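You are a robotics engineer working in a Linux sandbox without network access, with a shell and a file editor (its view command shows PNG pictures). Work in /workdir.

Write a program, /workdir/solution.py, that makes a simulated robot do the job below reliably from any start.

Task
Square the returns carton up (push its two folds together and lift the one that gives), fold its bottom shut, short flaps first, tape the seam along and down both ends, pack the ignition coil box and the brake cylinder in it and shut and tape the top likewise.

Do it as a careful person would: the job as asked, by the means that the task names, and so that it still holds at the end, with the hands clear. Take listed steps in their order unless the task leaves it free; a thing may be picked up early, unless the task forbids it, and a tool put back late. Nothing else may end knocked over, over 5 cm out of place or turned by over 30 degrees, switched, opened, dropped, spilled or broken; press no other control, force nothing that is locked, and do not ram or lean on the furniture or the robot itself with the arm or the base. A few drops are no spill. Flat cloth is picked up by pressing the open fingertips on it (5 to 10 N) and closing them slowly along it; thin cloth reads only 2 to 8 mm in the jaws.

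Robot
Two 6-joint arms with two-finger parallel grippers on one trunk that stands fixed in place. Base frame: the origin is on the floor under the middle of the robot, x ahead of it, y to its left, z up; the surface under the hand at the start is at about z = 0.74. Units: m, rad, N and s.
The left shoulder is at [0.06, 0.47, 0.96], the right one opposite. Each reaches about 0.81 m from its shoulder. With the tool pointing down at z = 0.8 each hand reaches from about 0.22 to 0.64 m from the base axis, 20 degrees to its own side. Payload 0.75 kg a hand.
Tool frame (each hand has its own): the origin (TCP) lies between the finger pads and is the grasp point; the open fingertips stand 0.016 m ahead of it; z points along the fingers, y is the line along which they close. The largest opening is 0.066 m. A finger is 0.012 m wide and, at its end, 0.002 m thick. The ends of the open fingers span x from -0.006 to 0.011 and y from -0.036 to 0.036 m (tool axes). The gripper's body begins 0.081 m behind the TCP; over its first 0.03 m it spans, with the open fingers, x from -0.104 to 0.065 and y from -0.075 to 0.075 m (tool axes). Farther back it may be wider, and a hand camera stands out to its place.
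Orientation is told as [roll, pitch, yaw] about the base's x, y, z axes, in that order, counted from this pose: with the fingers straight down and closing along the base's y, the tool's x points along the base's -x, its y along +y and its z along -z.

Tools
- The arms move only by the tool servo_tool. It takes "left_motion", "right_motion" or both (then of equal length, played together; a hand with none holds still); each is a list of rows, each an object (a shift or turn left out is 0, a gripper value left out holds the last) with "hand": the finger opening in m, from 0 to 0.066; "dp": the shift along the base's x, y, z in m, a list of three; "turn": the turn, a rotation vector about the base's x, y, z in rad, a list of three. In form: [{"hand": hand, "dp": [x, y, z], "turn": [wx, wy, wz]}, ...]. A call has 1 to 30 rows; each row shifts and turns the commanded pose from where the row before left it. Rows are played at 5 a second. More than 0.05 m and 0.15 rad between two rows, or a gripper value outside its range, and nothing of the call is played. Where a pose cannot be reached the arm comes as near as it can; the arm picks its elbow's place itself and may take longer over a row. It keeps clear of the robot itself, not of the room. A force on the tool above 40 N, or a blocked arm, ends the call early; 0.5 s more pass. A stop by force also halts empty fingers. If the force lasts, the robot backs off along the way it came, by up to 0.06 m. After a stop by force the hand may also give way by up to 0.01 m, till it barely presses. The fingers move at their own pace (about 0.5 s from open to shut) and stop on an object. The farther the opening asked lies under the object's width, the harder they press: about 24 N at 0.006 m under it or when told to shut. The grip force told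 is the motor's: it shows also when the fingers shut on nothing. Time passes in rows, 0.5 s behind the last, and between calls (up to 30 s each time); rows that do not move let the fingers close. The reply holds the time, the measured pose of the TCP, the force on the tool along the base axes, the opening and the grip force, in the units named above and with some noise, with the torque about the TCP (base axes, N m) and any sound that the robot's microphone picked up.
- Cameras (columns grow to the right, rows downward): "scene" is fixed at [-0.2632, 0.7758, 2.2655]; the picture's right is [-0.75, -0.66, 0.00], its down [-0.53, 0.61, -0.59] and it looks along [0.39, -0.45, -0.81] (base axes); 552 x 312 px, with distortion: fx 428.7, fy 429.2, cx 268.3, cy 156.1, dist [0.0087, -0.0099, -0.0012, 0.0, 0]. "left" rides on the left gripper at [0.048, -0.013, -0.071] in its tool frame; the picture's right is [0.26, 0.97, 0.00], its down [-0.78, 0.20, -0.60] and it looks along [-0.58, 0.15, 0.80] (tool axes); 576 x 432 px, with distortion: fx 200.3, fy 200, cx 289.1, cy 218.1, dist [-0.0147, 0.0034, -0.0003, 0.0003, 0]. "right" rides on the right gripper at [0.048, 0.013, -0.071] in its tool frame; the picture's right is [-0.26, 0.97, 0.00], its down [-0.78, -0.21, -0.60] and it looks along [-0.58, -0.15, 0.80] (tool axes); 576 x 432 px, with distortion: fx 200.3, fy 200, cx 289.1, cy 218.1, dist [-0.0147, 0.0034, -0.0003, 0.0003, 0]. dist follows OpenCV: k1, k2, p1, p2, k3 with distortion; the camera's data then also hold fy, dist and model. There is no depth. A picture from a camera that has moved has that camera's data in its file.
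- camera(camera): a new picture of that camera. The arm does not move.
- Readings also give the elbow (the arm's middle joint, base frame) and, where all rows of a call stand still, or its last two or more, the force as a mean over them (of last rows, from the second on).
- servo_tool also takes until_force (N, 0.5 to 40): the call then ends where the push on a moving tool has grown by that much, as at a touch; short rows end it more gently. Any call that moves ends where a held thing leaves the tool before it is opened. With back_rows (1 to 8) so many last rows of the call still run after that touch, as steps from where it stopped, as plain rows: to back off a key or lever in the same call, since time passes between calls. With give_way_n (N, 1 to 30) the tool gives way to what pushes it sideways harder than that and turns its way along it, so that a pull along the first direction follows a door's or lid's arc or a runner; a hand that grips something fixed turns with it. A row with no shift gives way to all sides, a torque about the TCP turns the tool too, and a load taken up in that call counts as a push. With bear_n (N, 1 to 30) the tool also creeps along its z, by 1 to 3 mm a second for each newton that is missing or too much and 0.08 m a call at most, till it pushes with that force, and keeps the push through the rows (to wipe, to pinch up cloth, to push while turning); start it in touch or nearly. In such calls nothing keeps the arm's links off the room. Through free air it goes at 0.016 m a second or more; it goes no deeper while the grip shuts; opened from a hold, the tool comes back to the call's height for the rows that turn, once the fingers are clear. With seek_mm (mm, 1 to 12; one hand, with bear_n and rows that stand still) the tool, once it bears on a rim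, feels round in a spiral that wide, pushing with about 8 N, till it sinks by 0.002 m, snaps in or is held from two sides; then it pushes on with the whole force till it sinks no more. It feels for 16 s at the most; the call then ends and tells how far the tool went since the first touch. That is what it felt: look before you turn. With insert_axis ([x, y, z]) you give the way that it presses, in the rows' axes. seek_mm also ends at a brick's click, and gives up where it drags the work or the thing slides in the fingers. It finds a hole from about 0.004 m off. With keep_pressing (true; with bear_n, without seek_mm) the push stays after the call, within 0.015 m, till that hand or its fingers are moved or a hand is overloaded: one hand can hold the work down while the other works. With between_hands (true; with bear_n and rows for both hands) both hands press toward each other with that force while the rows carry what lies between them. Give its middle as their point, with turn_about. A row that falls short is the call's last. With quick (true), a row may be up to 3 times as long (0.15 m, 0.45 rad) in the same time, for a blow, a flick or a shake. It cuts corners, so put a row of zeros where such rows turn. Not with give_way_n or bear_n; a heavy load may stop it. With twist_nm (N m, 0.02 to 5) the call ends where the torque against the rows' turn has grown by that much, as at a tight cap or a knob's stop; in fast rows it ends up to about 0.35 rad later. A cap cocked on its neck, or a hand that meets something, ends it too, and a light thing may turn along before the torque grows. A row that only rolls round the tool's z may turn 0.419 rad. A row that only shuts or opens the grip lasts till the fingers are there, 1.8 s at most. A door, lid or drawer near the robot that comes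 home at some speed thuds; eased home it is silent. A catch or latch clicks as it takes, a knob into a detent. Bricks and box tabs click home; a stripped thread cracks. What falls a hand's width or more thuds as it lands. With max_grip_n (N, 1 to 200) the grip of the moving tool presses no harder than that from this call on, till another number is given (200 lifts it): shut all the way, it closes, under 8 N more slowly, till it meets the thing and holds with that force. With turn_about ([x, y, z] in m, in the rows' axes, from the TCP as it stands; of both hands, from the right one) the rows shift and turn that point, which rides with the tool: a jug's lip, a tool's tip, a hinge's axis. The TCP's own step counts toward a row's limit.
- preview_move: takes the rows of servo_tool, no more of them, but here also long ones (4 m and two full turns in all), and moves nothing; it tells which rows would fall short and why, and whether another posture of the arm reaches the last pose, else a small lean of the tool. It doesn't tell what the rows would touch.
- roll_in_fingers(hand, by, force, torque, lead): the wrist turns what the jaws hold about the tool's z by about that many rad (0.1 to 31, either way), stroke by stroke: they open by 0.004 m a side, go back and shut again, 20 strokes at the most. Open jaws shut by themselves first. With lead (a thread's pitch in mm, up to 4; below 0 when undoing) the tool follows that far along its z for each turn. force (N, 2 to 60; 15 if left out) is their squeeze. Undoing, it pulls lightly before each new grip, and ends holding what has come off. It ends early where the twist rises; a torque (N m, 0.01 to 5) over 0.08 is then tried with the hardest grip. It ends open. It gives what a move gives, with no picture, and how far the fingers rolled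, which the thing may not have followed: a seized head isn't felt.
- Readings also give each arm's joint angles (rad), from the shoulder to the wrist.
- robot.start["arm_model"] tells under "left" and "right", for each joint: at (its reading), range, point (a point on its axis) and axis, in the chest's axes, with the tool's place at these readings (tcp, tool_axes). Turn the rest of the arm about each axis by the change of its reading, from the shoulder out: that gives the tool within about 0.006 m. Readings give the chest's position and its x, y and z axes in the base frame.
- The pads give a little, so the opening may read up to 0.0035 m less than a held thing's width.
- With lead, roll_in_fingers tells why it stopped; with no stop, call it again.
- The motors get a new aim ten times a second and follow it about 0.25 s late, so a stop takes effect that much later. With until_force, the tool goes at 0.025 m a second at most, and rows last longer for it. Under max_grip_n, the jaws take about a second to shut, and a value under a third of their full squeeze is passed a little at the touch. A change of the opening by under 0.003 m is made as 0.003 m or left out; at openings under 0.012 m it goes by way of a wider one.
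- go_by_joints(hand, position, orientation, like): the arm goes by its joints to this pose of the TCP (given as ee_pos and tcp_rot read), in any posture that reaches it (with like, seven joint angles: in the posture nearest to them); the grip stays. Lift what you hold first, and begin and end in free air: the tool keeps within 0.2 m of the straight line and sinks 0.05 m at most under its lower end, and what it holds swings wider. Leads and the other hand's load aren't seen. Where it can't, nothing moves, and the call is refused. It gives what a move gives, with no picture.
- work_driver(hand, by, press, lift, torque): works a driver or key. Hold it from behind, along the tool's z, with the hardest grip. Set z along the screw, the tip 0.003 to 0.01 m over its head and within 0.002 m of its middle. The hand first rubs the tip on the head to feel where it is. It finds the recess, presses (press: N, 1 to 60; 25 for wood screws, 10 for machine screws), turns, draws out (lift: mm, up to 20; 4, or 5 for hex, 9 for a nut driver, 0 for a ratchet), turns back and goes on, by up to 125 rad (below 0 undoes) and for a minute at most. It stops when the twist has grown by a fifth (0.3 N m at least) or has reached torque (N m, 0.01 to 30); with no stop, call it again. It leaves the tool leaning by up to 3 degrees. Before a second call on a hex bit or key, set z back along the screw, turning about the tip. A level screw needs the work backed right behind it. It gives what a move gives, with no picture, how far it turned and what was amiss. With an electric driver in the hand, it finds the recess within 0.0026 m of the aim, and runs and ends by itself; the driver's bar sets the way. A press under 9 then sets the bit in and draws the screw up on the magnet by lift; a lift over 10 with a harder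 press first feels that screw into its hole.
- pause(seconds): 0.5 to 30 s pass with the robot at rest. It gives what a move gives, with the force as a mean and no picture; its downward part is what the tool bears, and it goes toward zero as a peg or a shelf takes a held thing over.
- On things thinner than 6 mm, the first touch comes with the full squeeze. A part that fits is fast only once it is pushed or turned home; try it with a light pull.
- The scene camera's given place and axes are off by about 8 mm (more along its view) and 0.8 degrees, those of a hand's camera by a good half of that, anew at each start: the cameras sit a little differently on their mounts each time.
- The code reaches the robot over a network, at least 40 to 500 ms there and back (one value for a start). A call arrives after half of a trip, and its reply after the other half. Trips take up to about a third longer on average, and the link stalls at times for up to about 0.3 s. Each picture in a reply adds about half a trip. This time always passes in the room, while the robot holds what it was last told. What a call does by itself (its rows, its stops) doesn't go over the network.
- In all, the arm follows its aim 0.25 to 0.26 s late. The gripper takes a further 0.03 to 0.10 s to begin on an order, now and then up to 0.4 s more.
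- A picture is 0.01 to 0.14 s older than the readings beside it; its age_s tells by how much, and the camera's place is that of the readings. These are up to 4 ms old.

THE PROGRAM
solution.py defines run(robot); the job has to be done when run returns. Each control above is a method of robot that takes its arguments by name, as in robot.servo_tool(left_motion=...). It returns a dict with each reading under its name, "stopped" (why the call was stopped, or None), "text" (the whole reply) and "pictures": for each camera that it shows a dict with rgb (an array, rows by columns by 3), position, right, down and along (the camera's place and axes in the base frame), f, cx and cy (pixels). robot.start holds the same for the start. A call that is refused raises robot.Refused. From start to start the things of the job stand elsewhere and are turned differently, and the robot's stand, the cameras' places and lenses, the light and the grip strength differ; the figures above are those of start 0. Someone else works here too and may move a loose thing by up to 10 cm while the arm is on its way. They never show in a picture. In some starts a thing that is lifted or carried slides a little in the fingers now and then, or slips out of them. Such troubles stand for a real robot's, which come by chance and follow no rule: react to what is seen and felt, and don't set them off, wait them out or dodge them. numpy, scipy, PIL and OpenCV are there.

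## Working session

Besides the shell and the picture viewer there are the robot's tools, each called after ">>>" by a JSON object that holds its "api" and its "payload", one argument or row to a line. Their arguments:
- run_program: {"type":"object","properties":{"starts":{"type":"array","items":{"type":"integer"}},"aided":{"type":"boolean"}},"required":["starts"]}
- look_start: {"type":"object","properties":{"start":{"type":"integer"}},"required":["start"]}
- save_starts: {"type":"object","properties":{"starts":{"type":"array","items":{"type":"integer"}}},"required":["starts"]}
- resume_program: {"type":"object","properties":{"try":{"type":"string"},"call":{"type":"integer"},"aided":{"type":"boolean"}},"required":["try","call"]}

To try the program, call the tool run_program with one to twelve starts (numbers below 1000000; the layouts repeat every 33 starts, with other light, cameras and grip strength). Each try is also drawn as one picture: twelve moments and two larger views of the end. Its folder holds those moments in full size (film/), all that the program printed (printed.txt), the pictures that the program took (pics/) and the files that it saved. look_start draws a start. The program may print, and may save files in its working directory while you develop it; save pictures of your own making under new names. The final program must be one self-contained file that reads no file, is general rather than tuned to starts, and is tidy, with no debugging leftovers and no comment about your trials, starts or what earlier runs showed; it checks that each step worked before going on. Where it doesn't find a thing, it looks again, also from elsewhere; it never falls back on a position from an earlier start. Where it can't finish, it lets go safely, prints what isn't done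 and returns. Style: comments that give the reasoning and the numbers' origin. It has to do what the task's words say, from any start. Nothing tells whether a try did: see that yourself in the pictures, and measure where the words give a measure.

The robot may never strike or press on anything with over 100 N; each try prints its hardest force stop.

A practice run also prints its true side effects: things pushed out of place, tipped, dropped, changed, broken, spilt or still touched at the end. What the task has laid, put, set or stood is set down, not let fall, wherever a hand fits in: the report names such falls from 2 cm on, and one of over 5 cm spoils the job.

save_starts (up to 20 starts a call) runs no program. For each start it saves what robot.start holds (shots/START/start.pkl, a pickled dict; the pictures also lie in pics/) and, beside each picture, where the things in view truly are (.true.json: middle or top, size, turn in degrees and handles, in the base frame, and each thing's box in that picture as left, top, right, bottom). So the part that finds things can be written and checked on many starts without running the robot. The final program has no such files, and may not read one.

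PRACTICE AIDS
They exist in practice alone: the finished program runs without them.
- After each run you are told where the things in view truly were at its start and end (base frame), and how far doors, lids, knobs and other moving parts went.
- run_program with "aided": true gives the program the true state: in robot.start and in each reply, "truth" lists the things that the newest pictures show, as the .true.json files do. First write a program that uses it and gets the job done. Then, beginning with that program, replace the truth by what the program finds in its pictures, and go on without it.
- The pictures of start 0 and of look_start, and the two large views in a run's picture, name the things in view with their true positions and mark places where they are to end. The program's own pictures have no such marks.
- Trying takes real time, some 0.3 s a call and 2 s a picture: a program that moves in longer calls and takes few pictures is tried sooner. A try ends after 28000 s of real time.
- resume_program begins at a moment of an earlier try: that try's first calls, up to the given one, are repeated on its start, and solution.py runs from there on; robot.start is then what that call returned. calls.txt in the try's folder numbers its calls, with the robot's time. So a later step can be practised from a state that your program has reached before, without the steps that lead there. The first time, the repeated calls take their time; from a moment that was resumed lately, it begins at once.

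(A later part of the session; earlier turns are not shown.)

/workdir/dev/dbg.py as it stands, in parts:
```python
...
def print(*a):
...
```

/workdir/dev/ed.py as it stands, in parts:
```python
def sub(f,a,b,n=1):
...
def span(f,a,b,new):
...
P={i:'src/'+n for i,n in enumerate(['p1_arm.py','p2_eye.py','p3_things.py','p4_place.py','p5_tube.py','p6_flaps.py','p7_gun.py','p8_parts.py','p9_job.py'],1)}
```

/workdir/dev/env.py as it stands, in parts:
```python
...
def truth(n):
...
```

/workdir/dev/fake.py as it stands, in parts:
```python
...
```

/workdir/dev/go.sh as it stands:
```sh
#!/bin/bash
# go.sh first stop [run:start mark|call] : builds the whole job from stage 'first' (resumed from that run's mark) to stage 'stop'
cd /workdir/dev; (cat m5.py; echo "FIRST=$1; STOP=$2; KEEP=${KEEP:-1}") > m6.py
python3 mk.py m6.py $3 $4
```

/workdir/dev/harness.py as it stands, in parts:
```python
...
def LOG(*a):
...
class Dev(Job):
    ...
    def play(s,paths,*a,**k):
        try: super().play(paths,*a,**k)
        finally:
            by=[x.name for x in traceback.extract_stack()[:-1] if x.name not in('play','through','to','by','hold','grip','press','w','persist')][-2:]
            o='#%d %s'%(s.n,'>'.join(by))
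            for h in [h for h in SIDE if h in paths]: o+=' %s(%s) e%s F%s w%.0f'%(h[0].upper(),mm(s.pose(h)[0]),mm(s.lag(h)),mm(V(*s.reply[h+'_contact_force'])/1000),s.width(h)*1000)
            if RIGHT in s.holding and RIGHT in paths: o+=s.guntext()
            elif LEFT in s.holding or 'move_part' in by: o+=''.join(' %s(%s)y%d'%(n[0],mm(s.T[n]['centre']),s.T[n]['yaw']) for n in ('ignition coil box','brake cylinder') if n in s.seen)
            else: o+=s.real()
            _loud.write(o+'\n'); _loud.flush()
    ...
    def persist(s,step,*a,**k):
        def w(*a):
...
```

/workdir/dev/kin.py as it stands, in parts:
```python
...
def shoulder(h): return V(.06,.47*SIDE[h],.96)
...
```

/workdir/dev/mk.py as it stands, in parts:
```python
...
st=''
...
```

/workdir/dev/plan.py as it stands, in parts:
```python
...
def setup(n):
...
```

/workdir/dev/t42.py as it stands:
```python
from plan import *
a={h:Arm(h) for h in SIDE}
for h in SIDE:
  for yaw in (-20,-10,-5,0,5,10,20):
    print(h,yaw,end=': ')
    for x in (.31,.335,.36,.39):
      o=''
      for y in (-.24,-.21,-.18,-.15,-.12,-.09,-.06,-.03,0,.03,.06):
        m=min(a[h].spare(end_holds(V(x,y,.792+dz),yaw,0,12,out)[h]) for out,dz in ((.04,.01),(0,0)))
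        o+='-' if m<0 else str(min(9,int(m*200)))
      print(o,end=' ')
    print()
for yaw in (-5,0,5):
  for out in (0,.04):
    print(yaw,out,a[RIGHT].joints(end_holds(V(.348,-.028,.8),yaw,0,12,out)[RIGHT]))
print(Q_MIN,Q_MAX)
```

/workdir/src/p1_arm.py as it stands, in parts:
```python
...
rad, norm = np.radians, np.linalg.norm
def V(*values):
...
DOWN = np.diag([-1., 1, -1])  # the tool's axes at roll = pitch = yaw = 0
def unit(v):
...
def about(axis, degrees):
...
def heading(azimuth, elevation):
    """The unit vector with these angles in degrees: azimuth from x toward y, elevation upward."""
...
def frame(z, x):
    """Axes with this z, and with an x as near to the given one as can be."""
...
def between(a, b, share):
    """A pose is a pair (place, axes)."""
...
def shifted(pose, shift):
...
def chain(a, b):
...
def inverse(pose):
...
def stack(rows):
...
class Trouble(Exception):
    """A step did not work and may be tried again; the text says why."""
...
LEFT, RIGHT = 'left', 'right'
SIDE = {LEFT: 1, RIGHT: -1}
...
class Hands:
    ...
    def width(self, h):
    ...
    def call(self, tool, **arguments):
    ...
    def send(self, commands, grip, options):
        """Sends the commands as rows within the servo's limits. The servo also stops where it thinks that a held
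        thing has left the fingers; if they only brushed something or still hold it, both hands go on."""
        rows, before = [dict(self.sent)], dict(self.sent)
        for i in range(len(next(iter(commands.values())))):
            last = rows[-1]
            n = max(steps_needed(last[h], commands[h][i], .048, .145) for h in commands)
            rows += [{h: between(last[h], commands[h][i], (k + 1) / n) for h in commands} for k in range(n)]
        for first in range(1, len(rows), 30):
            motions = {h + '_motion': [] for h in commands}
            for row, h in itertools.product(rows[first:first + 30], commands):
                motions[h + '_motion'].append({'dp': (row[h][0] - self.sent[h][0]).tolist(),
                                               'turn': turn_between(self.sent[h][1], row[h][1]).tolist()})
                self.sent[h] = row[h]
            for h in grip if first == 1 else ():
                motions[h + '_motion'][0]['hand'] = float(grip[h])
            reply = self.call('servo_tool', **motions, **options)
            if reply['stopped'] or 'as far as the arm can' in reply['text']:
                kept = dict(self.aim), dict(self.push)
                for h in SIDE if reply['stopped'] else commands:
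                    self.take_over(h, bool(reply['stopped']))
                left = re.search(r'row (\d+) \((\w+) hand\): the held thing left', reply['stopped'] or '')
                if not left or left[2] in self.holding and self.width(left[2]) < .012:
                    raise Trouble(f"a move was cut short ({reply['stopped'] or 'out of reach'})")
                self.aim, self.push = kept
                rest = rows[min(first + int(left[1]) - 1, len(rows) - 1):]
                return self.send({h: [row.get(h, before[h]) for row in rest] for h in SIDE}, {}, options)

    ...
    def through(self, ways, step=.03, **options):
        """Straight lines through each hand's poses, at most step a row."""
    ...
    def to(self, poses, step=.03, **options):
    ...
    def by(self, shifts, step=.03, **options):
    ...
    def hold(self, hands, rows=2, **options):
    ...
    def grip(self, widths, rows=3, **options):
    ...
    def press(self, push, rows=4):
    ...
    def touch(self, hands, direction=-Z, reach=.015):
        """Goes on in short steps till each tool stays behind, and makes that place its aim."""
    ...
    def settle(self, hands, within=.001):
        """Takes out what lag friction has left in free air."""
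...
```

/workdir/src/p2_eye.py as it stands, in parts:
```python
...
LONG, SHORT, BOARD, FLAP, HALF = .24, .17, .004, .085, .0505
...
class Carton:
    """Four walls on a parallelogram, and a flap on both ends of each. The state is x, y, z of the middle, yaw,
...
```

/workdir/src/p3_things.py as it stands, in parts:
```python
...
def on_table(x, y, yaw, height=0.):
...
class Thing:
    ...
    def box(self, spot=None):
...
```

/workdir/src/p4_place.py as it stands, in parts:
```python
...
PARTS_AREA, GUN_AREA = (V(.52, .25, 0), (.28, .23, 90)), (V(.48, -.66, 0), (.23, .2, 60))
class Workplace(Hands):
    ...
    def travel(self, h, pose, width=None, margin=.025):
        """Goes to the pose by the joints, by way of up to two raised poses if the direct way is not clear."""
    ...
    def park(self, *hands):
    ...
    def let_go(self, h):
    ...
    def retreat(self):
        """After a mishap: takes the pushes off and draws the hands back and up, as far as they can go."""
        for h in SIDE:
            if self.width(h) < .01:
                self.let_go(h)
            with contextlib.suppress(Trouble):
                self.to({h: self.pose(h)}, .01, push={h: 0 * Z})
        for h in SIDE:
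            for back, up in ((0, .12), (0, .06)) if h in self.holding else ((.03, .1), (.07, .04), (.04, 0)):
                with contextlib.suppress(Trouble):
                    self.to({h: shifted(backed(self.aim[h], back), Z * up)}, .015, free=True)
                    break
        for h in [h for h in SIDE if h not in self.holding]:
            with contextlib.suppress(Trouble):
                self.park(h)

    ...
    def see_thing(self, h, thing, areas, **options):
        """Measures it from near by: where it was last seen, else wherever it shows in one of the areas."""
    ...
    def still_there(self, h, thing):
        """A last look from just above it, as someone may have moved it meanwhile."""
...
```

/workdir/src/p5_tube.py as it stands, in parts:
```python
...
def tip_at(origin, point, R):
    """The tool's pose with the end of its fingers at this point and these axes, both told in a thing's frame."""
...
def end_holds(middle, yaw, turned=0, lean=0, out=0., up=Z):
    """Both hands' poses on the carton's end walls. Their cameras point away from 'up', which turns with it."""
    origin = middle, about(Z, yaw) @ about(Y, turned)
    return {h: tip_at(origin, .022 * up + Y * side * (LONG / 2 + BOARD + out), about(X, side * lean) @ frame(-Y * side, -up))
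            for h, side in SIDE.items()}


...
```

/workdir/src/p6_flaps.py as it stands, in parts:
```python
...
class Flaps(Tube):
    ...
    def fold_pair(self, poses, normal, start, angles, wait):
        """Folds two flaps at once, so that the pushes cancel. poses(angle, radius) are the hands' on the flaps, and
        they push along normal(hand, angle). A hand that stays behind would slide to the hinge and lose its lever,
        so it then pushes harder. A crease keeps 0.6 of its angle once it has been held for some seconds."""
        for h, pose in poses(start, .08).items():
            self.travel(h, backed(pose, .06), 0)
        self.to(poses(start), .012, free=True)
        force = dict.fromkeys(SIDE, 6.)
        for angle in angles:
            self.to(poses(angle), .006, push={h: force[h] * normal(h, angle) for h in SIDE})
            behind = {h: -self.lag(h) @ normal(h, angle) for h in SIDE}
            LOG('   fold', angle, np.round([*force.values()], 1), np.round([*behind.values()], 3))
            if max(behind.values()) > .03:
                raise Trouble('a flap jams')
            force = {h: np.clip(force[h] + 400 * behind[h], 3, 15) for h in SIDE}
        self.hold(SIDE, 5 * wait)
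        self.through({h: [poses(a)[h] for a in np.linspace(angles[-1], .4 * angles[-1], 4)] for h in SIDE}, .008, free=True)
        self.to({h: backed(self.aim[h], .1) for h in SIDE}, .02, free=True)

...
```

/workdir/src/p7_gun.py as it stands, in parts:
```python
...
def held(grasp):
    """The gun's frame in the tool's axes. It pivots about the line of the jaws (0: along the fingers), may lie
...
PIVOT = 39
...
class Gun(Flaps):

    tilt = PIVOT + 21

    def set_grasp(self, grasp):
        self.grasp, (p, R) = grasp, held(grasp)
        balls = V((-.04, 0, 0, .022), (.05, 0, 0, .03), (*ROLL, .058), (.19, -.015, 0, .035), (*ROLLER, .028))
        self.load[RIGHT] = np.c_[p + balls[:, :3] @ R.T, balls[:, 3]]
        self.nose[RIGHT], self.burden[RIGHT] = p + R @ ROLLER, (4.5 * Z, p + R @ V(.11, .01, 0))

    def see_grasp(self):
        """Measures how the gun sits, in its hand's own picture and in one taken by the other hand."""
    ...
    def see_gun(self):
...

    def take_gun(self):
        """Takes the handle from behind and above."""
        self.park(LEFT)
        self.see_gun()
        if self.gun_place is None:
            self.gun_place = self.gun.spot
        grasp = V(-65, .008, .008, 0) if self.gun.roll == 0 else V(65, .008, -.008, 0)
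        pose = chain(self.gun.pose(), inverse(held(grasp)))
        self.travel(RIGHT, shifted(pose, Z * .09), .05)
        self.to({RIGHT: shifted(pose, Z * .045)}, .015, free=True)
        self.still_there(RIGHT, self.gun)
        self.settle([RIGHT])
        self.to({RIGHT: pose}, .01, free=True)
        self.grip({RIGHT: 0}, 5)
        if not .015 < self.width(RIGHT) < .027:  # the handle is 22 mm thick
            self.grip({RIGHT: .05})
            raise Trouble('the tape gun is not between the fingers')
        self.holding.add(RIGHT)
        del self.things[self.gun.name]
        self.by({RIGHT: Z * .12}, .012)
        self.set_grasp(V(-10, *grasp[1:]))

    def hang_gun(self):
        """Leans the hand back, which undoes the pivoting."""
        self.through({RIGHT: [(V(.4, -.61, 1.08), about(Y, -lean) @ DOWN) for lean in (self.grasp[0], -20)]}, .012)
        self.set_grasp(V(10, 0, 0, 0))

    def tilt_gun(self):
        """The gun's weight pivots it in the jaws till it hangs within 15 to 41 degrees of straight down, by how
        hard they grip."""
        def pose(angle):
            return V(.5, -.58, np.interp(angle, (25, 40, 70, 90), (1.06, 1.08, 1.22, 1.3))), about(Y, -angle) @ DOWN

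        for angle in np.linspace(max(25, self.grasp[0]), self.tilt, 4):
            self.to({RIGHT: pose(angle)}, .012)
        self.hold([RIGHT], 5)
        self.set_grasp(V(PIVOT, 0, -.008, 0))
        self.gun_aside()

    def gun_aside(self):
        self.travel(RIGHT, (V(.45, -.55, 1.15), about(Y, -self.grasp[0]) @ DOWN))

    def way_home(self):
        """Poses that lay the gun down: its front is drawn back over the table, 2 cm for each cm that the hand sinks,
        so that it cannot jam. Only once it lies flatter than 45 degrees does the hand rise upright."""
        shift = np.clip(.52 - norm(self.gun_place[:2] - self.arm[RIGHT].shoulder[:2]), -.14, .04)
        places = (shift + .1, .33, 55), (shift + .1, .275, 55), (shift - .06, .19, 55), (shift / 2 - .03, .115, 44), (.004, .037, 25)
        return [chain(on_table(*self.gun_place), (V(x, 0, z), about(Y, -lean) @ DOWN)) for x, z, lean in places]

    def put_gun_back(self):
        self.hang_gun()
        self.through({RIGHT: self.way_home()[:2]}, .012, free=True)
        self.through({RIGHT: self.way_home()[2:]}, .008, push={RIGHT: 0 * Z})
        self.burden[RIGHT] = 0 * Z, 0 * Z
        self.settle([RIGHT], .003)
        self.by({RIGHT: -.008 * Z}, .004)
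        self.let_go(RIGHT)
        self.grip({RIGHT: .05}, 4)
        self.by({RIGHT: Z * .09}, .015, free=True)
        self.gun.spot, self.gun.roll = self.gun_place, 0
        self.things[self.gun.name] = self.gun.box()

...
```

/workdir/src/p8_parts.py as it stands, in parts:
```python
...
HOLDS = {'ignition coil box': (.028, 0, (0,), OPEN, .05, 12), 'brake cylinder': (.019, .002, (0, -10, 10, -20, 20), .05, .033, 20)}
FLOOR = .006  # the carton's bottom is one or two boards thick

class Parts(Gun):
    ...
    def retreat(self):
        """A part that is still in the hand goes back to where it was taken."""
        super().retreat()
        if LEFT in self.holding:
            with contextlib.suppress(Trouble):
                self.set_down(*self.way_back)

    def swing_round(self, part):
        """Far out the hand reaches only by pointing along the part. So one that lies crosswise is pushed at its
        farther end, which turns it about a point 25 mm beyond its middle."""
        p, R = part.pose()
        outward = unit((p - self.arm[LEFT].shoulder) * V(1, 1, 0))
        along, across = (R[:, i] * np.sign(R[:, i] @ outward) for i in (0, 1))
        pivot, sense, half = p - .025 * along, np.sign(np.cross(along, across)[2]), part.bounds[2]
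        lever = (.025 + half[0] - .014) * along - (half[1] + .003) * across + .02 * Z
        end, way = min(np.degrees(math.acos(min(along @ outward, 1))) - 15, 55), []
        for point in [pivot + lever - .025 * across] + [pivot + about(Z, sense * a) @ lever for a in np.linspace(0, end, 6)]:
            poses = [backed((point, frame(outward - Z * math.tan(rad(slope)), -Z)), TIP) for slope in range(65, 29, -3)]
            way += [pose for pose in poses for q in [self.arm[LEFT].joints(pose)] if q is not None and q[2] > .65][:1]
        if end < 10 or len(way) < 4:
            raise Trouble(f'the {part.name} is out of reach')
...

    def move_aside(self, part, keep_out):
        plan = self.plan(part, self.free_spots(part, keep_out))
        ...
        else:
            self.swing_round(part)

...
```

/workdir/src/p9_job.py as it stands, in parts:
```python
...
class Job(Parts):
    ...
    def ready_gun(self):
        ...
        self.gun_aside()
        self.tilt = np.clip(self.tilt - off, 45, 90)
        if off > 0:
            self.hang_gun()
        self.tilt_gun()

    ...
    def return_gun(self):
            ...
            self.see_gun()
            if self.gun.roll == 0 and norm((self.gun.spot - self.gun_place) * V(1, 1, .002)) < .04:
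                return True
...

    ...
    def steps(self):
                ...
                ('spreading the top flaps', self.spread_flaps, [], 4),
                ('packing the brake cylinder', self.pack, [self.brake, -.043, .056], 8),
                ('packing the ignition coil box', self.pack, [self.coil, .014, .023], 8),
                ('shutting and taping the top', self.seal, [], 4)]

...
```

```bash
cd /workdir/dev; cat > t43.py <<'E'
from plan import *
for n in range(33):
    T=truth(n); o='%2d'%n
    for k in ('ignition coil box','brake cylinder'):
        if k not in T: o+=' none'; continue
        c=V(*T[k]['centre'][:2]); d=c-V(.06,.47); a=np.degrees(math.atan2(d[1],d[0])); rel=(T[k]['yaw']-a+90)%180-90
        dr=norm(c-V(.06,-.47))
        o+='  %s (%.2f %.2f) y%4d r%.2f rel%4d rR%.2f'%(k[0],*c,T[k]['yaw'],norm(d),rel,dr)
    print(o)
E
python3 t43.py
```

```text
 0  i (0.46 0.37) y-166 r0.41 rel  27 rR0.93  b (0.41 0.24) y  80 r0.42 rel -67 rR0.80
 1  i (0.54 0.19) y-119 r0.56 rel -88 rR0.82  b (0.34 0.19) y-175 r0.40 rel  50 rR0.71
 2  i (0.50 0.16) y -40 r0.54 rel  -4 rR0.77  b (0.63 0.21) y 146 r0.62 rel  -9 rR0.89
 3  i (0.70 0.19) y-130 r0.70 rel  73 rR0.92  b (0.32 0.13) y-172 r0.42 rel  60 rR0.65
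 4  i (0.61 0.24) y 120 r0.59 rel -37 rR0.90  b (0.38 0.16) y   0 r0.44 rel  44 rR0.70
 5  i (0.55 0.15) y -76 r0.59 rel -43 rR0.79  b (0.30 0.09) y -83 r0.45 rel -24 rR0.61
 6  i (0.59 0.38) y  70 r0.54 rel  79 rR1.01  b (0.42 0.37) y 177 r0.37 rel  12 rR0.91
 7  i (0.47 0.19) y -48 r0.50 rel -14 rR0.78  b (0.34 0.28) y -71 r0.34 rel -37 rR0.80
 8  i (0.30 0.20) y  62 r0.36 rel -70 rR0.72  b (0.48 0.15) y  57 r0.53 rel -85 rR0.75
 9  i (0.69 0.22) y 174 r0.68 rel  15 rR0.93  b (0.52 0.17) y-156 r0.55 rel  57 rR0.78
10  i (0.50 0.33) y 165 r0.46 rel   2 rR0.91  b (0.38 0.30) y  51 r0.36 rel  79 rR0.83
11  i (0.59 0.18) y  95 r0.60 rel -56 rR0.84  b (0.44 0.32) y-156 r0.41 rel  45 rR0.88
12  i (0.31 0.23) y -43 r0.35 rel   0 rR0.74  b (0.45 0.19) y-130 r0.48 rel  85 rR0.76
13  i (0.42 0.24) y  -5 r0.43 rel  27 rR0.79  b (0.29 0.20) y -78 r0.36 rel -27 rR0.70
14  i (0.63 0.16) y-136 r0.65 rel  72 rR0.85  b (0.50 0.23) y  86 r0.50 rel -64 rR0.82
15  i (0.72 0.23) y  -3 r0.70 rel  16 rR0.96  b (0.30 0.09) y -58 r0.45 rel   0 rR0.61
16  i (0.55 0.17) y -19 r0.58 rel  12 rR0.80  b (0.44 0.29) y  60 r0.42 rel  85 rR0.85
17  i (0.67 0.22) y 169 r0.65 rel  11 rR0.92  b (0.43 0.23) y 109 r0.44 rel -37 rR0.79
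18  i (0.59 0.28) y  99 r0.56 rel -61 rR0.92  b (0.42 0.36) y -19 r0.38 rel  -1 rR0.90
19  i (0.45 0.27) y 111 r0.43 rel -41 rR0.84  b (0.29 0.21) y -92 r0.35 rel -43 rR0.72
20  i (0.49 0.19) y  36 r0.51 rel  68 rR0.79  b (0.32 0.20) y   8 r0.38 rel  53 rR0.72
21  i (0.50 0.19) y   6 r0.53 rel  38 rR0.79  b (0.46 0.09) y 145 r0.55 rel   8 rR0.69
22  i (0.63 0.23) y -58 r0.62 rel -35 rR0.90  b (0.45 0.28) y -35 r0.44 rel  -9 rR0.85
23  i (0.73 0.25) y  86 r0.70 rel -75 rR0.98  b (0.35 0.28) y 159 r0.35 rel  12 rR0.80
24  i (0.34 0.41) y-166 r0.28 rel  27 rR0.92  b (0.31 0.29) y 114 r0.31 rel -29 rR0.80
25  i (0.55 0.21) y-125 r0.55 rel  83 rR0.84  b (0.45 0.14) y -77 r0.51 rel -36 rR0.72
26  i (0.39 0.26) y   1 r0.39 rel  33 rR0.80  b (0.59 0.15) y  92 r0.61 rel -57 rR0.82
27  i (0.72 0.27) y  83 r0.69 rel -79 rR0.99  b (0.58 0.18) y  79 r0.60 rel -72 rR0.84
28  i (0.62 0.21) y 148 r0.61 rel  -7 rR0.88  b (0.38 0.22) y 104 r0.41 rel -37 rR0.76
29  i (0.59 0.24) y  -8 r0.58 rel  15 rR0.88  b (0.37 0.19) y-121 r0.42 rel -79 rR0.73
30  i (0.55 0.15) y -67 r0.58 rel -34 rR0.79  b (0.34 0.14) y -44 r0.44 rel   6 rR0.67
31  i (0.54 0.14) y-100 r0.59 rel -65 rR0.78  b (0.42 0.16) y -81 r0.48 rel -40 rR0.73
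32  i (0.43 0.14) y 163 r0.50 rel  25 rR0.71  b (0.63 0.19) y  64 r0.64 rel -89 rR0.87
```

```bash
cd /workdir; cat dev/ed.py; python3 - <<'E'
import glob,re,numpy as np
rows={}
for f in glob.glob('runs/09[2-4]_*/log.txt'):
    prev=None; kind=None
    for l in open(f):
        m=re.match(r'   fold (-?\d+) \[(.*?)\] \[(.*?)\]',l)
        if m:
            a=int(m[1]); b=max(map(float,m[3].split())); rows.setdefault(a,[]).append(round(b*1000))
for a in sorted(rows): print(a,sorted(rows[a])[-6:],len(rows[a]))
E
cd dev; cat > t44.py <<'E'
from plan import *
s=setup(0); arm=s.arm[RIGHT]
def way(place,shift,lean):
    places = (shift + .1, .33, lean), (shift + .1, .275, lean), (shift - .06, .19, lean), (shift / 2 - .03, .115, 44), (.004, .037, 25)
    return [chain(on_table(*place), (V(x, 0, z), about(Y, -l) @ DOWN)) for x, z, l in places]
def spare(w):
    return min(arm.spare(between(a,b,t)) for a,b in zip(w,w[1:]) for t in np.linspace(0,1,7))
for y in (-.47,-.58,-.7,-.82):
  for x in (.3,.36,.42,.48,.54,.6,.66):
    o='%.2f %.2f r%.2f: '%(x,y,norm(V(x-.06,y+.47)))
    for yaw in (-35,-25,-15,-5,5,15,25):
        sh=np.clip(.52-norm(V(x-.06,y+.47)),-.14,.04)
        o+=' |'+','.join('%2d'%max(-1,1000*spare(way((x,y,yaw),sh,l))) for l in (55,50,45))
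    print(o)
E
python3 t44.py
```

```text
def sub(f,a,b,n=1):
    f='/workdir/'+f; s=open(f).read(); assert s.count(a)==n,(f,a,s.count(a)); open(f,'w').write(s.replace(a,b))
def span(f,a,b,new):
    f='/workdir/'+f; s=open(f).read(); assert s.count(a)==1,(f,a,s.count(a)); i=s.index(a); j=s.index(b,i) if b else len(s); open(f,'w').write(s[:i]+new+s[j:])
P={i:'src/'+n for i,n in enumerate(['p1_arm.py','p2_eye.py','p3_things.py','p4_place.py','p5_tube.py','p6_flaps.py','p7_gun.py','p8_parts.py','p9_job.py'],1)}
-45 [1, 3, 3, 4, 4, 5] 11
-32 [7, 7, 8, 8, 8, 9] 11
-20 [5, 6, 6, 6, 7, 7] 11
-15 [-6, -6, -6, -4] 4
-8 [2, 3, 3, 3, 3, 4] 11
-2 [-4, -4, -4, -3, -3, 0] 6
10 [6, 7, 7, 8, 8, 9] 12
15 [4, 4, 4, 4, 4, 4] 19
18 [4, 4, 5, 5, 5, 19] 12
26 [4, 4, 5, 5, 5, 28] 12
34 [4, 6, 6, 7, 8, 9] 11
42 [2, 2, 3, 3, 3, 5] 11
45 [1, 1, 1, 1, 1, 2] 19
52 [-1, 0, 1, 5, 5, 6] 11
64 [-2, -2, -1, -1, -1, 4] 11
75 [-1, -1, -1, 2, 3, 3] 19
77 [-3, -2, -2, -1, 0, 1] 11
90 [1, 1, 1, 1, 2, 2] 11
105 [3, 3, 4, 4, 5, 10] 19
130 [5, 9, 14, 16, 17, 17] 19
145 [14, 14, 17, 19, 20, 21] 19
156 [3, 4, 10, 10, 14, 18] 16
0.30 -0.47 r0.24:  |27,27,27 |19,19,19 |12,13,13 |-1, 4, 4 |-1, 4, 4 |12,13,13 |19,19,19
0.36 -0.47 r0.30:  |31,31,31 |23,23,23 |16,16,16 |10,10,10 |10,10,10 |16,16,16 |23,23,23
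0.42 -0.47 r0.36:  |33,33,33 |24,24,24 |14,14,14 |-1,-1,-1 |-1,-1,-1 |14,14,14 |24,24,24
0.48 -0.47 r0.42:  |39,39,39 |30,30,30 |18,18,18 |-1,-1,-1 |-1,-1,-1 |18,18,18 |30,30,30
0.54 -0.47 r0.48:  |48,48,48 |36,36,36 |22,22,22 | 8, 8, 8 | 8, 8, 8 |22,22,22 |36,36,36
0.60 -0.47 r0.54:  |50,50,50 |41,41,41 |25,25,25 | 9, 9, 9 | 9, 9, 9 |25,25,25 |41,41,41
0.66 -0.47 r0.60:  |32,32,32 |34,34,34 |28,28,28 | 9, 9, 9 | 9, 9, 9 |28,28,28 |34,34,34
0.30 -0.58 r0.26:  |17,18,18 |-1,-1,-1 |16,18,18 |21,22,22 |28,28,28 |35,35,35 |42,42,42
0.36 -0.58 r0.32:  |14,14,14 |-1,-1,-1 |-1,-1,-1 |14,14,14 |23,23,23 |32,32,32 |40,40,40
0.42 -0.58 r0.38:  |18,18,18 | 8, 8, 8 |-1,-1,-1 |13,13,13 |22,22,22 |32,32,32 |42,42,42
0.48 -0.58 r0.43:  |26,26,26 |13,13,13 |-1,-1,-1 |13,13,13 |25,25,25 |36,36,36 |46,46,46
0.54 -0.58 r0.49:  |33,33,33 |18,18,18 |-1,-1,-1 |12,12,12 |27,27,27 |41,41,41 |53,53,53
0.60 -0.58 r0.55:  |40,40,40 |23,23,23 |-1,-1,-1 |11,11,11 |28,28,28 |44,44,44 |46,46,46
0.66 -0.58 r0.61:  |31,31,31 |28,28,28 | 9, 9, 9 |10,10,10 |29,29,29 |31,31,31 |28,28,28
0.30 -0.70 r0.33:  | 8, 8, 8 |17,17,17 |26,26,26 |35,35,35 |44,44,44 |53,53,53 |62,62,62
0.36 -0.70 r0.38:  |-1,-1,-1 |13,13,13 |23,23,23 |32,32,32 |42,42,42 |52,52,52 |61,61,61
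0.42 -0.70 r0.43:  |-1,-1,-1 |10,10,10 |22,22,22 |33,33,33 |43,43,43 |53,53,53 |63,63,63
0.48 -0.70 r0.48:  | 9, 9, 9 |-1,-1,-1 |20,20,20 |34,34,34 |46,46,46 |57,57,57 |60,60,60
0.54 -0.70 r0.53:  |15,15,15 |-1,-1,-1 |17,17,17 |34,34,34 |49,49,49 |50,50,50 |47,47,46
0.60 -0.70 r0.59:  |22,22,22 |-1,-1,-1 |15,15,15 |33,33,33 |38,38,38 |35,35,35 |32,32,27
0.66 -0.70 r0.64:  |20,20,20 | 8, 9,10 |12,13,13 |20,20,20 |17,17,17 |13,13,13 | 7, 7, 7
0.30 -0.82 r0.42:  |25,25,25 |36,36,36 |46,46,46 |56,56,56 |66,66,66 |67,67,67 |63,63,63
0.36 -0.82 r0.46:  |20,20,20 |33,33,33 |45,45,45 |55,55,55 |63,63,63 |60,60,60 |57,57,57
0.42 -0.82 r0.50:  |14,14,14 |29,29,29 |43,43,43 |56,56,56 |55,55,55 |52,52,52 |49,49,49
0.48 -0.82 r0.55:  | 8, 8, 8 |25,25,25 |41,41,41 |48,48,48 |45,45,45 |42,42,36 |38,35,27
0.54 -0.82 r0.59:  |-1,-1,-1 |20,20,20 |37,37,37 |35,35,35 |32,32,32 |28,28,19 |19,11, 3
0.60 -0.82 r0.64:  |-1,-1,-1 |16,17,17 |19,19,19 |16,16,16 |12,12,12 | 5, 5, 3 |-1,-1,-1
0.66 -0.82 r0.69:  |-1,-1,-1 |-1,-1,-1 |-1,-1,-1 |-1,-1,-1 |-1,-1,-1 |-1,-1,-1 |-1,-1,-1
```

```bash
cd /workdir; for f in runs/09[2-4]_*/loud.txt; do grep -B1 -E '^   fold (105|130|145|156) .*\[.*0\.0(09|[1-3])[0-9]*.*\]$' $f | grep -v '^--' | grep -v '^   fold' | sed -E 's/fold_short_flaps>fold_pair//; s/w0//g' | cut -c1-170 | sed "s|^|$(echo $f | cut -c6-16) |"; done | head -40
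```

```text
092_start0/ #301  L(347,80,927) e6,5,-3 F-3,8,3  R(360,-83,942) e16,-8,13 F-6,-13,16  c(344,1,876) y2.1 W89 b:l109,r89,f0,b1 t:l-1,r0,f-1,b3
092_start0/ #302  L(345,83,911) e4,2,1 F-3,5,4  R(366,-91,937) e22,-11,28 F-9,-15,28  c(344,1,876) y2.1 W89.2 b:l129,r99,f0,b-1 t:l-1,r0,f-1,b3
092_start0/ #303  L(341,89,901) e0,-1,1 F5,-11,2  R(365,-93,936) e21,-4,36 F6,10,36  c(344,1,876) y2.1 W89.2 b:l141,r103,f0,b0 t:l-1,r0,f-1,b3
093_start1/ #236  L(326,90,900) e4,5,0 F6,-6,0  R(377,-91,926) e13,-2,26 F3,4,21  c(357,-15,877) y53.9 W23.4 b:l3,r19,f-37,b-28 t:l0,r0,f0,b-1
093_start1/ #237  L(321,96,893) e2,4,-1 F5,-9,0  R(377,-97,924) e11,0,31 F2,6,28  c(359,-12,878) y52.9 W27.5 b:l2,r20,f-38,b-28 t:l0,r0,f1,b-1
093_start2/ #280  L(330,85,914) e8,8,4 F-6,15,9  R(379,-85,930) e16,-6,20 F-4,-12,19  c(360,-4,876) y55.5 W20.7 b:l13,r11,f-31,b-46 t:l0,r0,f-4,b-1
093_start2/ #281  L(329,91,908) e9,6,8 F9,-7,6  R(378,-88,930) e12,-1,30 F4,5,22  c(358,-5,876) y55.3 W21.7 b:l7,r8,f-33,b-52 t:l0,r0,f-2,b-1
093_start2/ #282  L(325,100,900) e8,7,5 F7,-5,4  R(377,-92,927) e10,3,32 F4,9,29  c(358,-5,876) y55.3 W21.8 b:l1,r6,f-36,b-58 t:l0,r0,f-2,b-1
093_start3/ #235  L(331,82,912) e7,6,1 F-5,12,5  R(382,-85,940) e17,-5,29 F-5,-12,26  c(358,-16,876) y53.7 W23.7 b:l11,r20,f-31,b-27 t:l0,r0,f-2,b-2
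093_start3/ #236  L(327,89,901) e4,5,0 F6,-7,0  R(382,-88,940) e14,1,39 F5,8,36  c(358,-15,878) y53.7 W25.9 b:l6,r20,f-31,b-27 t:l0,r0,f-1,b-1
093_start4/ #301  L(322,77,930) e2,-1,19 F-10,16,18  R(379,-83,939) e16,-6,28 F-5,-12,25  c(357,-7,876) y52.9 W27.8 b:l14,r20,f-30,b-26 t:l0,r0,f-1,b-2
093_start4/ #302  L(323,98,905) e5,12,4 F2,-1,3  R(377,-86,939) e13,0,38 F4,8,35  c(356,-8,878) y52.8 W28.4 b:l5,r19,f-31,b-26 t:l0,r0,f-1,b-1
093_start5/ #241  L(332,88,909) e11,5,9 F9,-6,7  R(379,-90,926) e12,-1,26 F6,7,18  c(357,-19,876) y54.6 W23.2 b:l2,r18,f-37,b-51 t:l0,r0,f1,b-2
093_start5/ #242  L(321,95,897) e3,4,2 F3,-5,0  R(377,-97,924) e8,0,29 F2,6,27  c(359,-16,878) y52.6 W28 b:l2,r20,f-38,b-27 t:l-1,r0,f2,b0
093_start7/ #260  L(321,78,914) e2,4,3 F-6,12,5  R(378,-85,939) e16,-4,29 F-6,-10,27  c(357,-18,876) y53.1 W26.2 b:l14,r19,f-30,b-27 t:l0,r0,f-2,b-1
093_start7/ #261  L(322,88,901) e6,6,1 F8,-7,0  R(376,-88,938) e11,2,38 F0,4,35  c(356,-19,878) y52.8 W27.8 b:l6,r19,f-31,b-28 t:l0,r0,f-1,b-1
094_start7/ #787  L(342,86,815) e-4,-2,-2 F1,-4,5  R(349,-83,830) e4,8,13 F4,10,19  c(340,-6,792) y-0.9 W90.7 b:l90,r90,f90,b90 t:l144,r126,f-25,b-22
094_start7/ #788  L(344,92,811) e-3,-3,0 F-5,2,2  R(346,-87,830) e2,12,18 F5,16,13  c(339,-10,792) y-1.4 W90.7 b:l90,r90,f90,b90 t:l158,r126,f-25,b-22
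```

```bash
cd /workdir/dev; cp -r ../src ../old/src_094; cat > e1.py <<'E'
from ed import *
sub(P[6],"if max(behind.values()) > .03:","if max(behind.values()) > .016:  # a free flap leaves it 9 mm behind at most")
# held thing left
sub(P[1],"""            reply = self.call('servo_tool', **motions, **options)
""","""            widths = {h: self.width(h) for h in self.holding}
            reply = self.call('servo_tool', **motions, **options)
""")
sub(P[1],"if not left or left[2] in self.holding and self.width(left[2]) < .012:","if not left or any(self.width(h) < max(widths[h] - .005, .012) for h in widths):")
sub(P[4],"""            if self.width(h) < .01:
                self.let_go(h)
            with contextlib.suppress(Trouble):
                self.to({h: self.pose(h)}, .01, push={h: 0 * Z})
""","""            with contextlib.suppress(Trouble):
                self.to({h: self.pose(h)}, .01, push={h: 0 * Z})
            if self.width(h) < .01:
                self.let_go(h)
""")
# gun
span(P[7],"    def take_gun(self):","    def gun_aside(self):",'''    def take_gun(self):
        """Takes the handle from behind and above, more steeply if that is easier on the wrist."""
        self.park(LEFT)
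        self.see_gun()
        if self.gun_place is None:
            self.gun_place = self.home_for_gun()
        side = 1 if self.gun.roll == 0 else -1
        grasps = [V(-pivot * side, .008, .008 * side, 0) for pivot in (65, 75, 55)]
        poses = [chain(self.gun.pose(), inverse(held(grasp))) for grasp in grasps]
        grasp, pose = max(zip(grasps, poses), key=lambda pair: min(self.arm[RIGHT].spare(pair[1]), .018))
        self.travel(RIGHT, shifted(pose, Z * .09), .05)
        self.to({RIGHT: shifted(pose, Z * .045)}, .015, free=True)
        self.still_there(RIGHT, self.gun)
        self.to({RIGHT: shifted(pose, Z * .005)}, .01, free=True)
        self.to({RIGHT: pose}, .003, free=True)
        self.settle([RIGHT], .003)
        self.grip({RIGHT: 0}, 5)
        if not .015 < self.width(RIGHT) < .027:  # the handle is 22 mm thick
            self.grip({RIGHT: .05})
            raise Trouble('the tape gun is not between the fingers')
        self.holding.add(RIGHT)
        del self.things[self.gun.name]
        self.by({RIGHT: Z * .12}, .012)
        self.set_grasp(V(-10, *grasp[1:]))

    def hang_gun(self):
        """Leans the hand back, which undoes the pivoting."""
        self.through({RIGHT: [(V(.4, -.61, 1.08), about(Y, -lean) @ DOWN) for lean in (self.grasp[0], -20)]}, .012)
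        self.set_grasp(V(10, 0, 0, 0))

    def tilt_gun(self):
        """The gun's weight pivots it in the jaws as the hand leans. In the full grip it would go by jerks and end
        21 to 49 degrees from straight down; eased to 10 N it keeps within some degrees of 14."""
        def pose(angle):
            return V(.5, -.58, np.interp(angle, (25, 40, 70), (1.06, 1.08, 1.22))), about(Y, -angle) @ DOWN

        self.to({RIGHT: pose(20)}, .012)
        self.grip({RIGHT: 0}, max_grip_n=10)
        self.through({RIGHT: [pose(angle) for angle in np.linspace(20, self.tilt, 4)]}, .006)
        self.hold([RIGHT], 5)
        self.grip({RIGHT: 0}, max_grip_n=200)
        self.set_grasp(V(PIVOT, 0, -.008, 0))
        self.gun_aside()

''')
sub(P[7],"tilt = PIVOT + 21","tilt = PIVOT + 14")
span(P[7],"    def way_home(self):","        self.burden[RIGHT] = 0 * Z, 0 * Z\n        self.settle",'''    def way_home(self, spot):
        """Poses that lay the gun down: its front is drawn back over the table, 2 cm for each cm that the hand sinks,
        so that it cannot jam. Only once it lies flatter than 45 degrees does the hand rise upright."""
        shift = np.clip(.52 - norm(spot[:2] - self.arm[RIGHT].shoulder[:2]), -.14, .04)
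        places = (shift + .1, .33, 55), (shift + .1, .275, 55), (shift - .06, .19, 55), (shift / 2 - .03, .115, 44), (.004, .037, 25)
        return [chain(on_table(*spot), (V(x, 0, z), about(Y, -lean) @ DOWN)) for x, z, lean in places]

    def home_for_gun(self):
        """Where it lies, but turned a little about its middle if it points straight away from the shoulder: laying
        it down there would take the wrist through straight."""
        def spare(spot):
            way = self.way_home(spot)
            return min(self.arm[RIGHT].spare(between(a, b, share)) for a, b in zip(way, way[1:]) for share in np.linspace(0, 1, 9))

        middle, yaw = self.gun.box()[0], self.gun.spot[2]
        spots = [V(*(middle - self.gun.bounds[0][0] * heading(yaw + a, 0))[:2], yaw + a) for a in (0, 5, -5, 10, -10, 14, -14)]
        return max(spots, key=lambda spot: min(spare(spot), .017))

    def put_gun_back(self):
        self.hang_gun()
        way = self.way_home(self.gun_place)
        self.through({RIGHT: way[:2]}, .012, free=True)
        self.through({RIGHT: way[2:]}, .008, push={RIGHT: 0 * Z})
''')
sub(P[9],"""        self.tilt = np.clip(self.tilt - off, 45, 90)
        if off > 0:
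            self.hang_gun()
""","""        self.tilt = np.clip(self.tilt - off, 40, 70)
""")
sub(P[9],"norm((self.gun.spot - self.gun_place) * V(1, 1, .002)) < .04","(abs(self.gun.spot - self.gun_place) < V(.025, .025, 12)).all()")
sub(P[9],"self.brake, -.043, .056","self.brake, -.04, .056")
sub(P[9],"self.coil, .014, .023","self.coil, .015, .023")
# rake
span(P[8],"    def swing_round(self, part):","    def move_aside(",'''    def rake_nearer(self, part):
        """Far out the hand can take the part only by pointing along it, so one that lies crosswise is raked nearer.
        The slanted fingers hook over its far upper edge and press on it, so that it slides and does not tip."""
        p, R = part.pose()
        outward = unit((p - self.arm[LEFT].shoulder) * V(1, 1, 0))
        along, across = (R[:, i] * np.sign(R[:, i] @ outward) for i in (0, 1))
        edge = p + np.array([along, across, Z]).T @ FAR_EDGE[part.name]
        for share, slope in itertools.product((0, .5, 1), (50, 45, 40, 35)):
            ahead = unit(across + share * (outward - across))
            axes = frame(ahead - Z * math.tan(rad(slope)), Z)
            hook = edge + .014 * axes[:, 0], axes
            if self.arm[LEFT].spare(shifted(hook, Z * .03)) > .006:
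                break
        else:
            raise Trouble(f'the {part.name} is out of reach')
        self.park(RIGHT)
        self.travel(LEFT, shifted(hook, Z * .03 - .04 * ahead), 0)
        self.still_there(LEFT, part)
        self.to({LEFT: shifted(hook, Z * .012)}, .008, free=True)
        self.touch([LEFT], reach=.03)
        self.press({LEFT: -6 * Z - 3 * ahead})
        self.by({LEFT: -.12 * ahead}, .006)
        self.by({LEFT: .01 * ahead + .05 * Z}, .01, free=True)
        part.spot = part.spot - V(*.12 * ahead[:2], 0)

''')
sub(P[8],"self.swing_round(part)","self.rake_nearer(part)")
sub(P[8],"FLOOR = .006","FAR_EDGE = {'ignition coil box': (-.005, .025, .055), 'brake cylinder': (-.015, .008, .034)}  # beside the brake's nipple\nFLOOR = .006")
sub(P[5],'''Their cameras point away from 'up', which turns with it."""''','''Their cameras point away from 'up', which turns with it, but for
    10 degrees that keep the wrists off their stops."""''')
sub(P[5],"""    return {h: tip_at(origin, .022 * up + Y * side * (LONG / 2 + BOARD + out), about(X, side * lean) @ frame(-Y * side, -up))
            for h, side in SIDE.items()}""","""    return {h: tip_at(origin, .022 * up + Y * side * (LONG / 2 + BOARD + out),
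                      about(Y, 10) @ about(X, side * lean) @ frame(-Y * side, -up)) for h, side in SIDE.items()}""")
E
python3 e1.py; python3 t42.py | head -14
```

```text
left -20: 12455677888 -1344566777 --123455667 ---12344555 
left -10: 45677889887 34567788998 23456778888 12345667778 
left -5: 56778877665 45678898877 34567788998 23456778888 
left 0: 67787665444 56788776655 45678888776 35567788998 
left 5: 67665543322 67876654433 56787766555 45678887776 
left 10: 6554432210- 66655433221 67766554333 56777665554 
left 20: --011210--- 011222210-- 2233332210- 44444333211 
right -20: --110----01 --------012 -------0122 21100011233 
right -10: 1------0122 21111112233 43322333345 55444445556 
right -5: 22111122334 43333333445 55444455566 76666667778 
right 0: 43333344456 55555555667 76666667788 88888889988 
right 5: 55555556677 76666677889 88888889988 88999988887 
right 10: 66666778898 88888889988 88999988887 78888887776 
right 20: 88888888877 78888877766 67777776655 55666655544 
```

```bash
cd /workdir/dev; ./go.sh 0 99; python3 dry.py 400 | grep -E 'TROUBLE|Error|calls|Stopped'; cat > m7.py <<'E'

def main(s):
    s.keep=True; s.stop=99
    s.persist(s.get_bearings,itertools.cycle((0,-15,15)))
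    flat=s.carton
    def near():
        s.see_thing(LEFT,s.coil,[PARTS_AREA])
        if norm(s.coil.spot[:2]-V(.06,.47))<.6: return True
        s.move_aside(s.coil,stack([(*flat.pose(),V(.16,.235,.1))]))
    try: s.persist(near)
    except GiveUp as e: LOG('gave up',e)
    s.carton=Carton(.32,-.21,6,True,90,0,90)
    s.take_gun()
    for i in range(3):
        s.tilt_gun(); s.see_grasp(); s.gun_aside()
    s.persist(s.return_gun)
    s.park(*SIDE)
E
sed -i "s/elif LEFT in s.holding or 'move_part' in by:/elif LEFT in s.holding or 'move_part' in by or 'rake_nearer' in by:/" harness.py; python3 mk.py m7.py
```

```text
 733 calls
```

>>> {"api": "run_program", "payload": {
  "starts": [3,27,5],
  "aided": true
}}

```text
start 3: the program ran to its end; ended at 362 s after 183 calls; force stops 0; side effects: none; picture: runs/095_start3/film.png
truly, at the start (base frame, m): ignition coil box middle [0.704, 0.193, 0.767], turned -130.0 degrees; returns carton inside top [0.321, -0.162, 0.828], turned -94.0 degrees; brake cylinder middle [0.317, 0.132, 0.763], turned -172.0 degrees; returns carton left wall middle [0.368, -0.13, 0.749], turned to 2.0 degrees (shut 90.0, open 0.0); returns carton back wall middle [0.353, -0.335, 0.752], turned to 178.0 degrees (shut 90.0, open 0.0); returns carton front bottom flap middle [0.272, -0.159, 0.742], turned to 0.0 degrees (shut 90.0, open 0.0); returns carton left bottom flap middle [0.278, -0.124, 0.749], turned to 0.0 degrees (shut 90.0, open 0.0); returns carton back bottom flap middle [0.26, -0.328, 0.752], turned to 0.0 degrees (shut 90.0, open 0.0); returns carton front top flap middle [0.459, -0.172, 0.742], turned to 0.0 degrees (shut 90.0, open 0.0); returns carton left top flap middle [0.458, -0.137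, 0.749], turned to 0.0 degrees (shut 90.0, open 0.0); returns carton back top flap middle [0.447, -0.342, 0.752], turned to 0.0 degrees (shut 90.0, open 0.0); carton leaflet middle [0.726, -0.273, 0.873], turned -89.0 degrees
truly, at the end (base frame, m): ignition coil box middle [0.704, 0.193, 0.767], turned -130.0 degrees; returns carton inside top [0.321, -0.162, 0.828], turned -94.0 degrees; brake cylinder middle [0.317, 0.132, 0.763], turned -172.0 degrees; returns carton back wall middle [0.353, -0.335, 0.752], turned to 178.0 degrees (shut 90.0, open 0.0); returns carton back bottom flap middle [0.26, -0.328, 0.752], turned to 0.0 degrees (shut 90.0, open 0.0); returns carton back top flap middle [0.447, -0.342, 0.752], turned to 0.0 degrees (shut 90.0, open 0.0); returns carton front bottom flap middle [0.272, -0.159, 0.742], turned to 0.0 degrees (shut 90.0, open 0.0); returns carton front top flap middle [0.459, -0.172, 0.742], turned to 0.0 degrees (shut 90.0, open 0.0); returns carton left wall middle [0.368, -0.13, 0.749], turned to 2.0 degrees (shut 90.0, open 0.0)
truly, parts that move: returns carton left wall turns from 90 (shut) to 0 (open) degrees: 2 at the start, 2 to 2 on the way, 2 at the end; returns carton back wall turns from 90 (shut) to 0 (open) degrees: 178 at the start, 178 to 178 on the way, 178 at the end; returns carton front bottom flap turns from 90 (shut) to 0 (open) degrees: 0 at the start, 0 to 0 on the way, 0 at the end; returns carton left bottom flap turns from 90 (shut) to 0 (open) degrees: 0 at the start, 0 to 0 on the way, 0 at the end; returns carton back bottom flap turns from 90 (shut) to 0 (open) degrees: 0 at the start, 0 to 0 on the way, 0 at the end; returns carton front top flap turns from 90 (shut) to 0 (open) degrees: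 0 at the start, 0 to 0 on the way, 0 at the end; returns carton left top flap turns from 90 (shut) to 0 (open) degrees: 0 at the start, 0 to 0 on the way, 0 at the end; returns carton back top flap turns from 90 (shut) to 0 (open) degrees: 0 at the start, 0 to 0 on the way, 0 at the end

start 27: the program ran to its end; ended at 458 s after 212 calls; force stops 0; side effects: none; picture: runs/095_start27/film.png
truly, at the start (base frame, m): ignition coil box middle [0.716, 0.269, 0.767], turned 83.0 degrees; returns carton inside top [0.259, -0.095, 0.828], turned -86.0 degrees; brake cylinder middle [0.582, 0.183, 0.763], turned 79.0 degrees; returns carton left wall middle [0.301, -0.057, 0.749], turned to 2.0 degrees (shut 90.0, open 0.0); returns carton back wall middle [0.315, -0.261, 0.752], turned to 178.0 degrees (shut 90.0, open 0.0); returns carton front top flap middle [0.397, -0.085, 0.742], turned to 0.0 degrees (shut 90.0, open 0.0); returns carton left top flap middle [0.39, -0.05, 0.749], turned to 0.0 degrees (shut 90.0, open 0.0); returns carton back top flap middle [0.409, -0.254, 0.752], turned to 0.0 degrees (shut 90.0, open 0.0); returns carton front bottom flap middle [0.209, -0.098, 0.742], turned to 0.0 degrees (shut 90.0, open 0.0); returns carton left bottom flap middle [0.211, -0.063, 0.749], turned to 0.0 degrees (shut 90.0, open 0.0); returns carton back bottom flap middle [0.222, -0.268, 0.752], turned to 0.0 degrees (shut 90.0, open 0.0); returns carton right wall middle [0.318, -0.296, 0.745], turned to 2.0 degrees (shut 90.0, open 0.0); returns carton right top flap middle [0.407, -0.29, 0.745], turned to -0.0 degrees (shut 90.0, open 0.0); returns carton right bottom flap middle [0.228, -0.303, 0.745], turned to -0.0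 degrees (shut 90.0, open 0.0); carton leaflet middle [0.622, -0.1, 0.873], turned -85.0 degrees
truly, at the end (base frame, m): ignition coil box middle [0.613, 0.279, 0.767], turned 97.0 degrees; returns carton inside top [0.259, -0.095, 0.828], turned -86.0 degrees; brake cylinder middle [0.581, 0.183, 0.763], turned 82.0 degrees; red tape gun middle [0.403, -0.566, 0.789], turned 1.0 degrees; returns carton right wall middle [0.318, -0.296, 0.745], turned to 2.0 degrees (shut 90.0, open 0.0); returns carton right top flap middle [0.407, -0.29, 0.745], turned to -0.0 degrees (shut 90.0, open 0.0); returns carton back wall middle [0.315, -0.261, 0.752], turned to 178.0 degrees (shut 90.0, open 0.0); returns carton back top flap middle [0.409, -0.254, 0.752], turned to 0.0 degrees (shut 90.0, open 0.0); returns carton right bottom flap middle [0.228, -0.303, 0.745], turned to -0.0 degrees (shut 90.0, open 0.0); returns carton back bottom flap middle [0.222, -0.268, 0.752], turned to 0.0 degrees (shut 90.0, open 0.0)
truly, parts that move: returns carton left wall turns from 90 (shut) to 0 (open) degrees: 2 at the start, 2 to 2 on the way, 2 at the end; returns carton back wall turns from 90 (shut) to 0 (open) degrees: 178 at the start, 178 to 178 on the way, 178 at the end; returns carton front top flap turns from 90 (shut) to 0 (open) degrees: 0 at the start, 0 to 0 on the way, 0 at the end; returns carton left top flap turns from 90 (shut) to 0 (open) degrees: 0 at the start, 0 to 0 on the way, 0 at the end; returns carton back top flap turns from 90 (shut) to 0 (open) degrees: 0 at the start, 0 to 0 on the way, 0 at the end; returns carton front bottom flap turns from 90 (shut) to 0 (open) degrees: 0 at the start, 0 to 0 on the way, 0 at the end; returns carton left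 bottom flap turns from 90 (shut) to 0 (open) degrees: 0 at the start, 0 to 0 on the way, 0 at the end; returns carton back bottom flap turns from 90 (shut) to 0 (open) degrees: 0 at the start, 0 to 0 on the way, 0 at the end

start 5: the program ran to its end; ended at 278 s after 128 calls; force stops 0; side effects: none; picture: runs/095_start5/film.png
truly, at the start (base frame, m): returns carton middle [0.324, -0.128, 0.742], turned -95.0 degrees; ignition coil box middle [0.553, 0.152, 0.767], turned -76.0 degrees; returns carton inside top [0.28, -0.124, 0.828], turned -95.0 degrees; brake cylinder middle [0.297, 0.09, 0.763], turned -83.0 degrees; returns carton left wall middle [0.327, -0.093, 0.749], turned to 2.0 degrees (shut 90.0, open 0.0); returns carton front top flap middle [0.418, -0.136, 0.742], turned to 0.0 degrees (shut 90.0, open 0.0); returns carton back top flap middle [0.403, -0.306, 0.752], turned to 0.0 degrees (shut 90.0, open 0.0); returns carton left top flap middle [0.417, -0.101, 0.749], turned to 0.0 degrees (shut 90.0, open 0.0); returns carton back wall middle [0.309, -0.297, 0.752], turned to 178.0 degrees (shut 90.0, open 0.0); returns carton left bottom flap middle [0.238, -0.085, 0.749], turned to 0.0 degrees (shut 90.0, open 0.0); returns carton right top flap middle [0.396, -0.34, 0.745], turned to -0.0 degrees (shut 90.0, open 0.0); returns carton right wall middle [0.306, -0.333, 0.745], turned to 2.0 degrees (shut 90.0, open 0.0); returns carton front bottom flap middle [0.231, -0.12, 0.742], turned to 0.0 degrees (shut 90.0, open 0.0); returns carton back bottom flap middle [0.216, -0.289, 0.752], turned to 0.0 degrees (shut 90.0, open 0.0); returns carton right bottom flap middle [0.217, -0.324, 0.745], turned to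 -0.0 degrees (shut 90.0, open 0.0); carton leaflet middle [0.695, -0.247, 0.873], turned -90.0 degrees
truly, at the end (base frame, m): ignition coil box middle [0.553, 0.152, 0.767], turned -76.0 degrees; returns carton inside top [0.28, -0.124, 0.828], turned -95.0 degrees; brake cylinder middle [0.297, 0.09, 0.763], turned -83.0 degrees; returns carton right top flap middle [0.396, -0.34, 0.745], turned to -0.0 degrees (shut 90.0, open 0.0); returns carton right wall middle [0.306, -0.333, 0.745], turned to 2.0 degrees (shut 90.0, open 0.0); returns carton back top flap middle [0.403, -0.306, 0.752], turned to 0.0 degrees (shut 90.0, open 0.0); returns carton back wall middle [0.309, -0.297, 0.752], turned to 178.0 degrees (shut 90.0, open 0.0); returns carton right bottom flap middle [0.217, -0.324, 0.745], turned to -0.0 degrees (shut 90.0, open 0.0); returns carton back bottom flap middle [0.216, -0.289, 0.752], turned to 0.0 degrees (shut 90.0, open 0.0)
truly, parts that move: returns carton left wall turns from 90 (shut) to 0 (open) degrees: 2 at the start, 2 to 2 on the way, 2 at the end; returns carton front top flap turns from 90 (shut) to 0 (open) degrees: 0 at the start, 0 to 0 on the way, 0 at the end; returns carton back top flap turns from 90 (shut) to 0 (open) degrees: 0 at the start, 0 to 0 on the way, 0 at the end; returns carton left top flap turns from 90 (shut) to 0 (open) degrees: 0 at the start, 0 to 0 on the way, 0 at the end; returns carton back wall turns from 90 (shut) to 0 (open) degrees: 178 at the start, 178 to 178 on the way, 178 at the end; returns carton left bottom flap turns from 90 (shut) to 0 (open) degrees: 0 at the start, 0 to 0 on the way, 0 at the end; returns carton right top flap turns from 90 (shut) to 0 (open) degrees: -0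 at the start, -0 to -0 on the way, -0 at the end; returns carton right wall turns from 90 (shut) to 0 (open) degrees: 2 at the start, 2 to 2 on the way, 2 at the end
```

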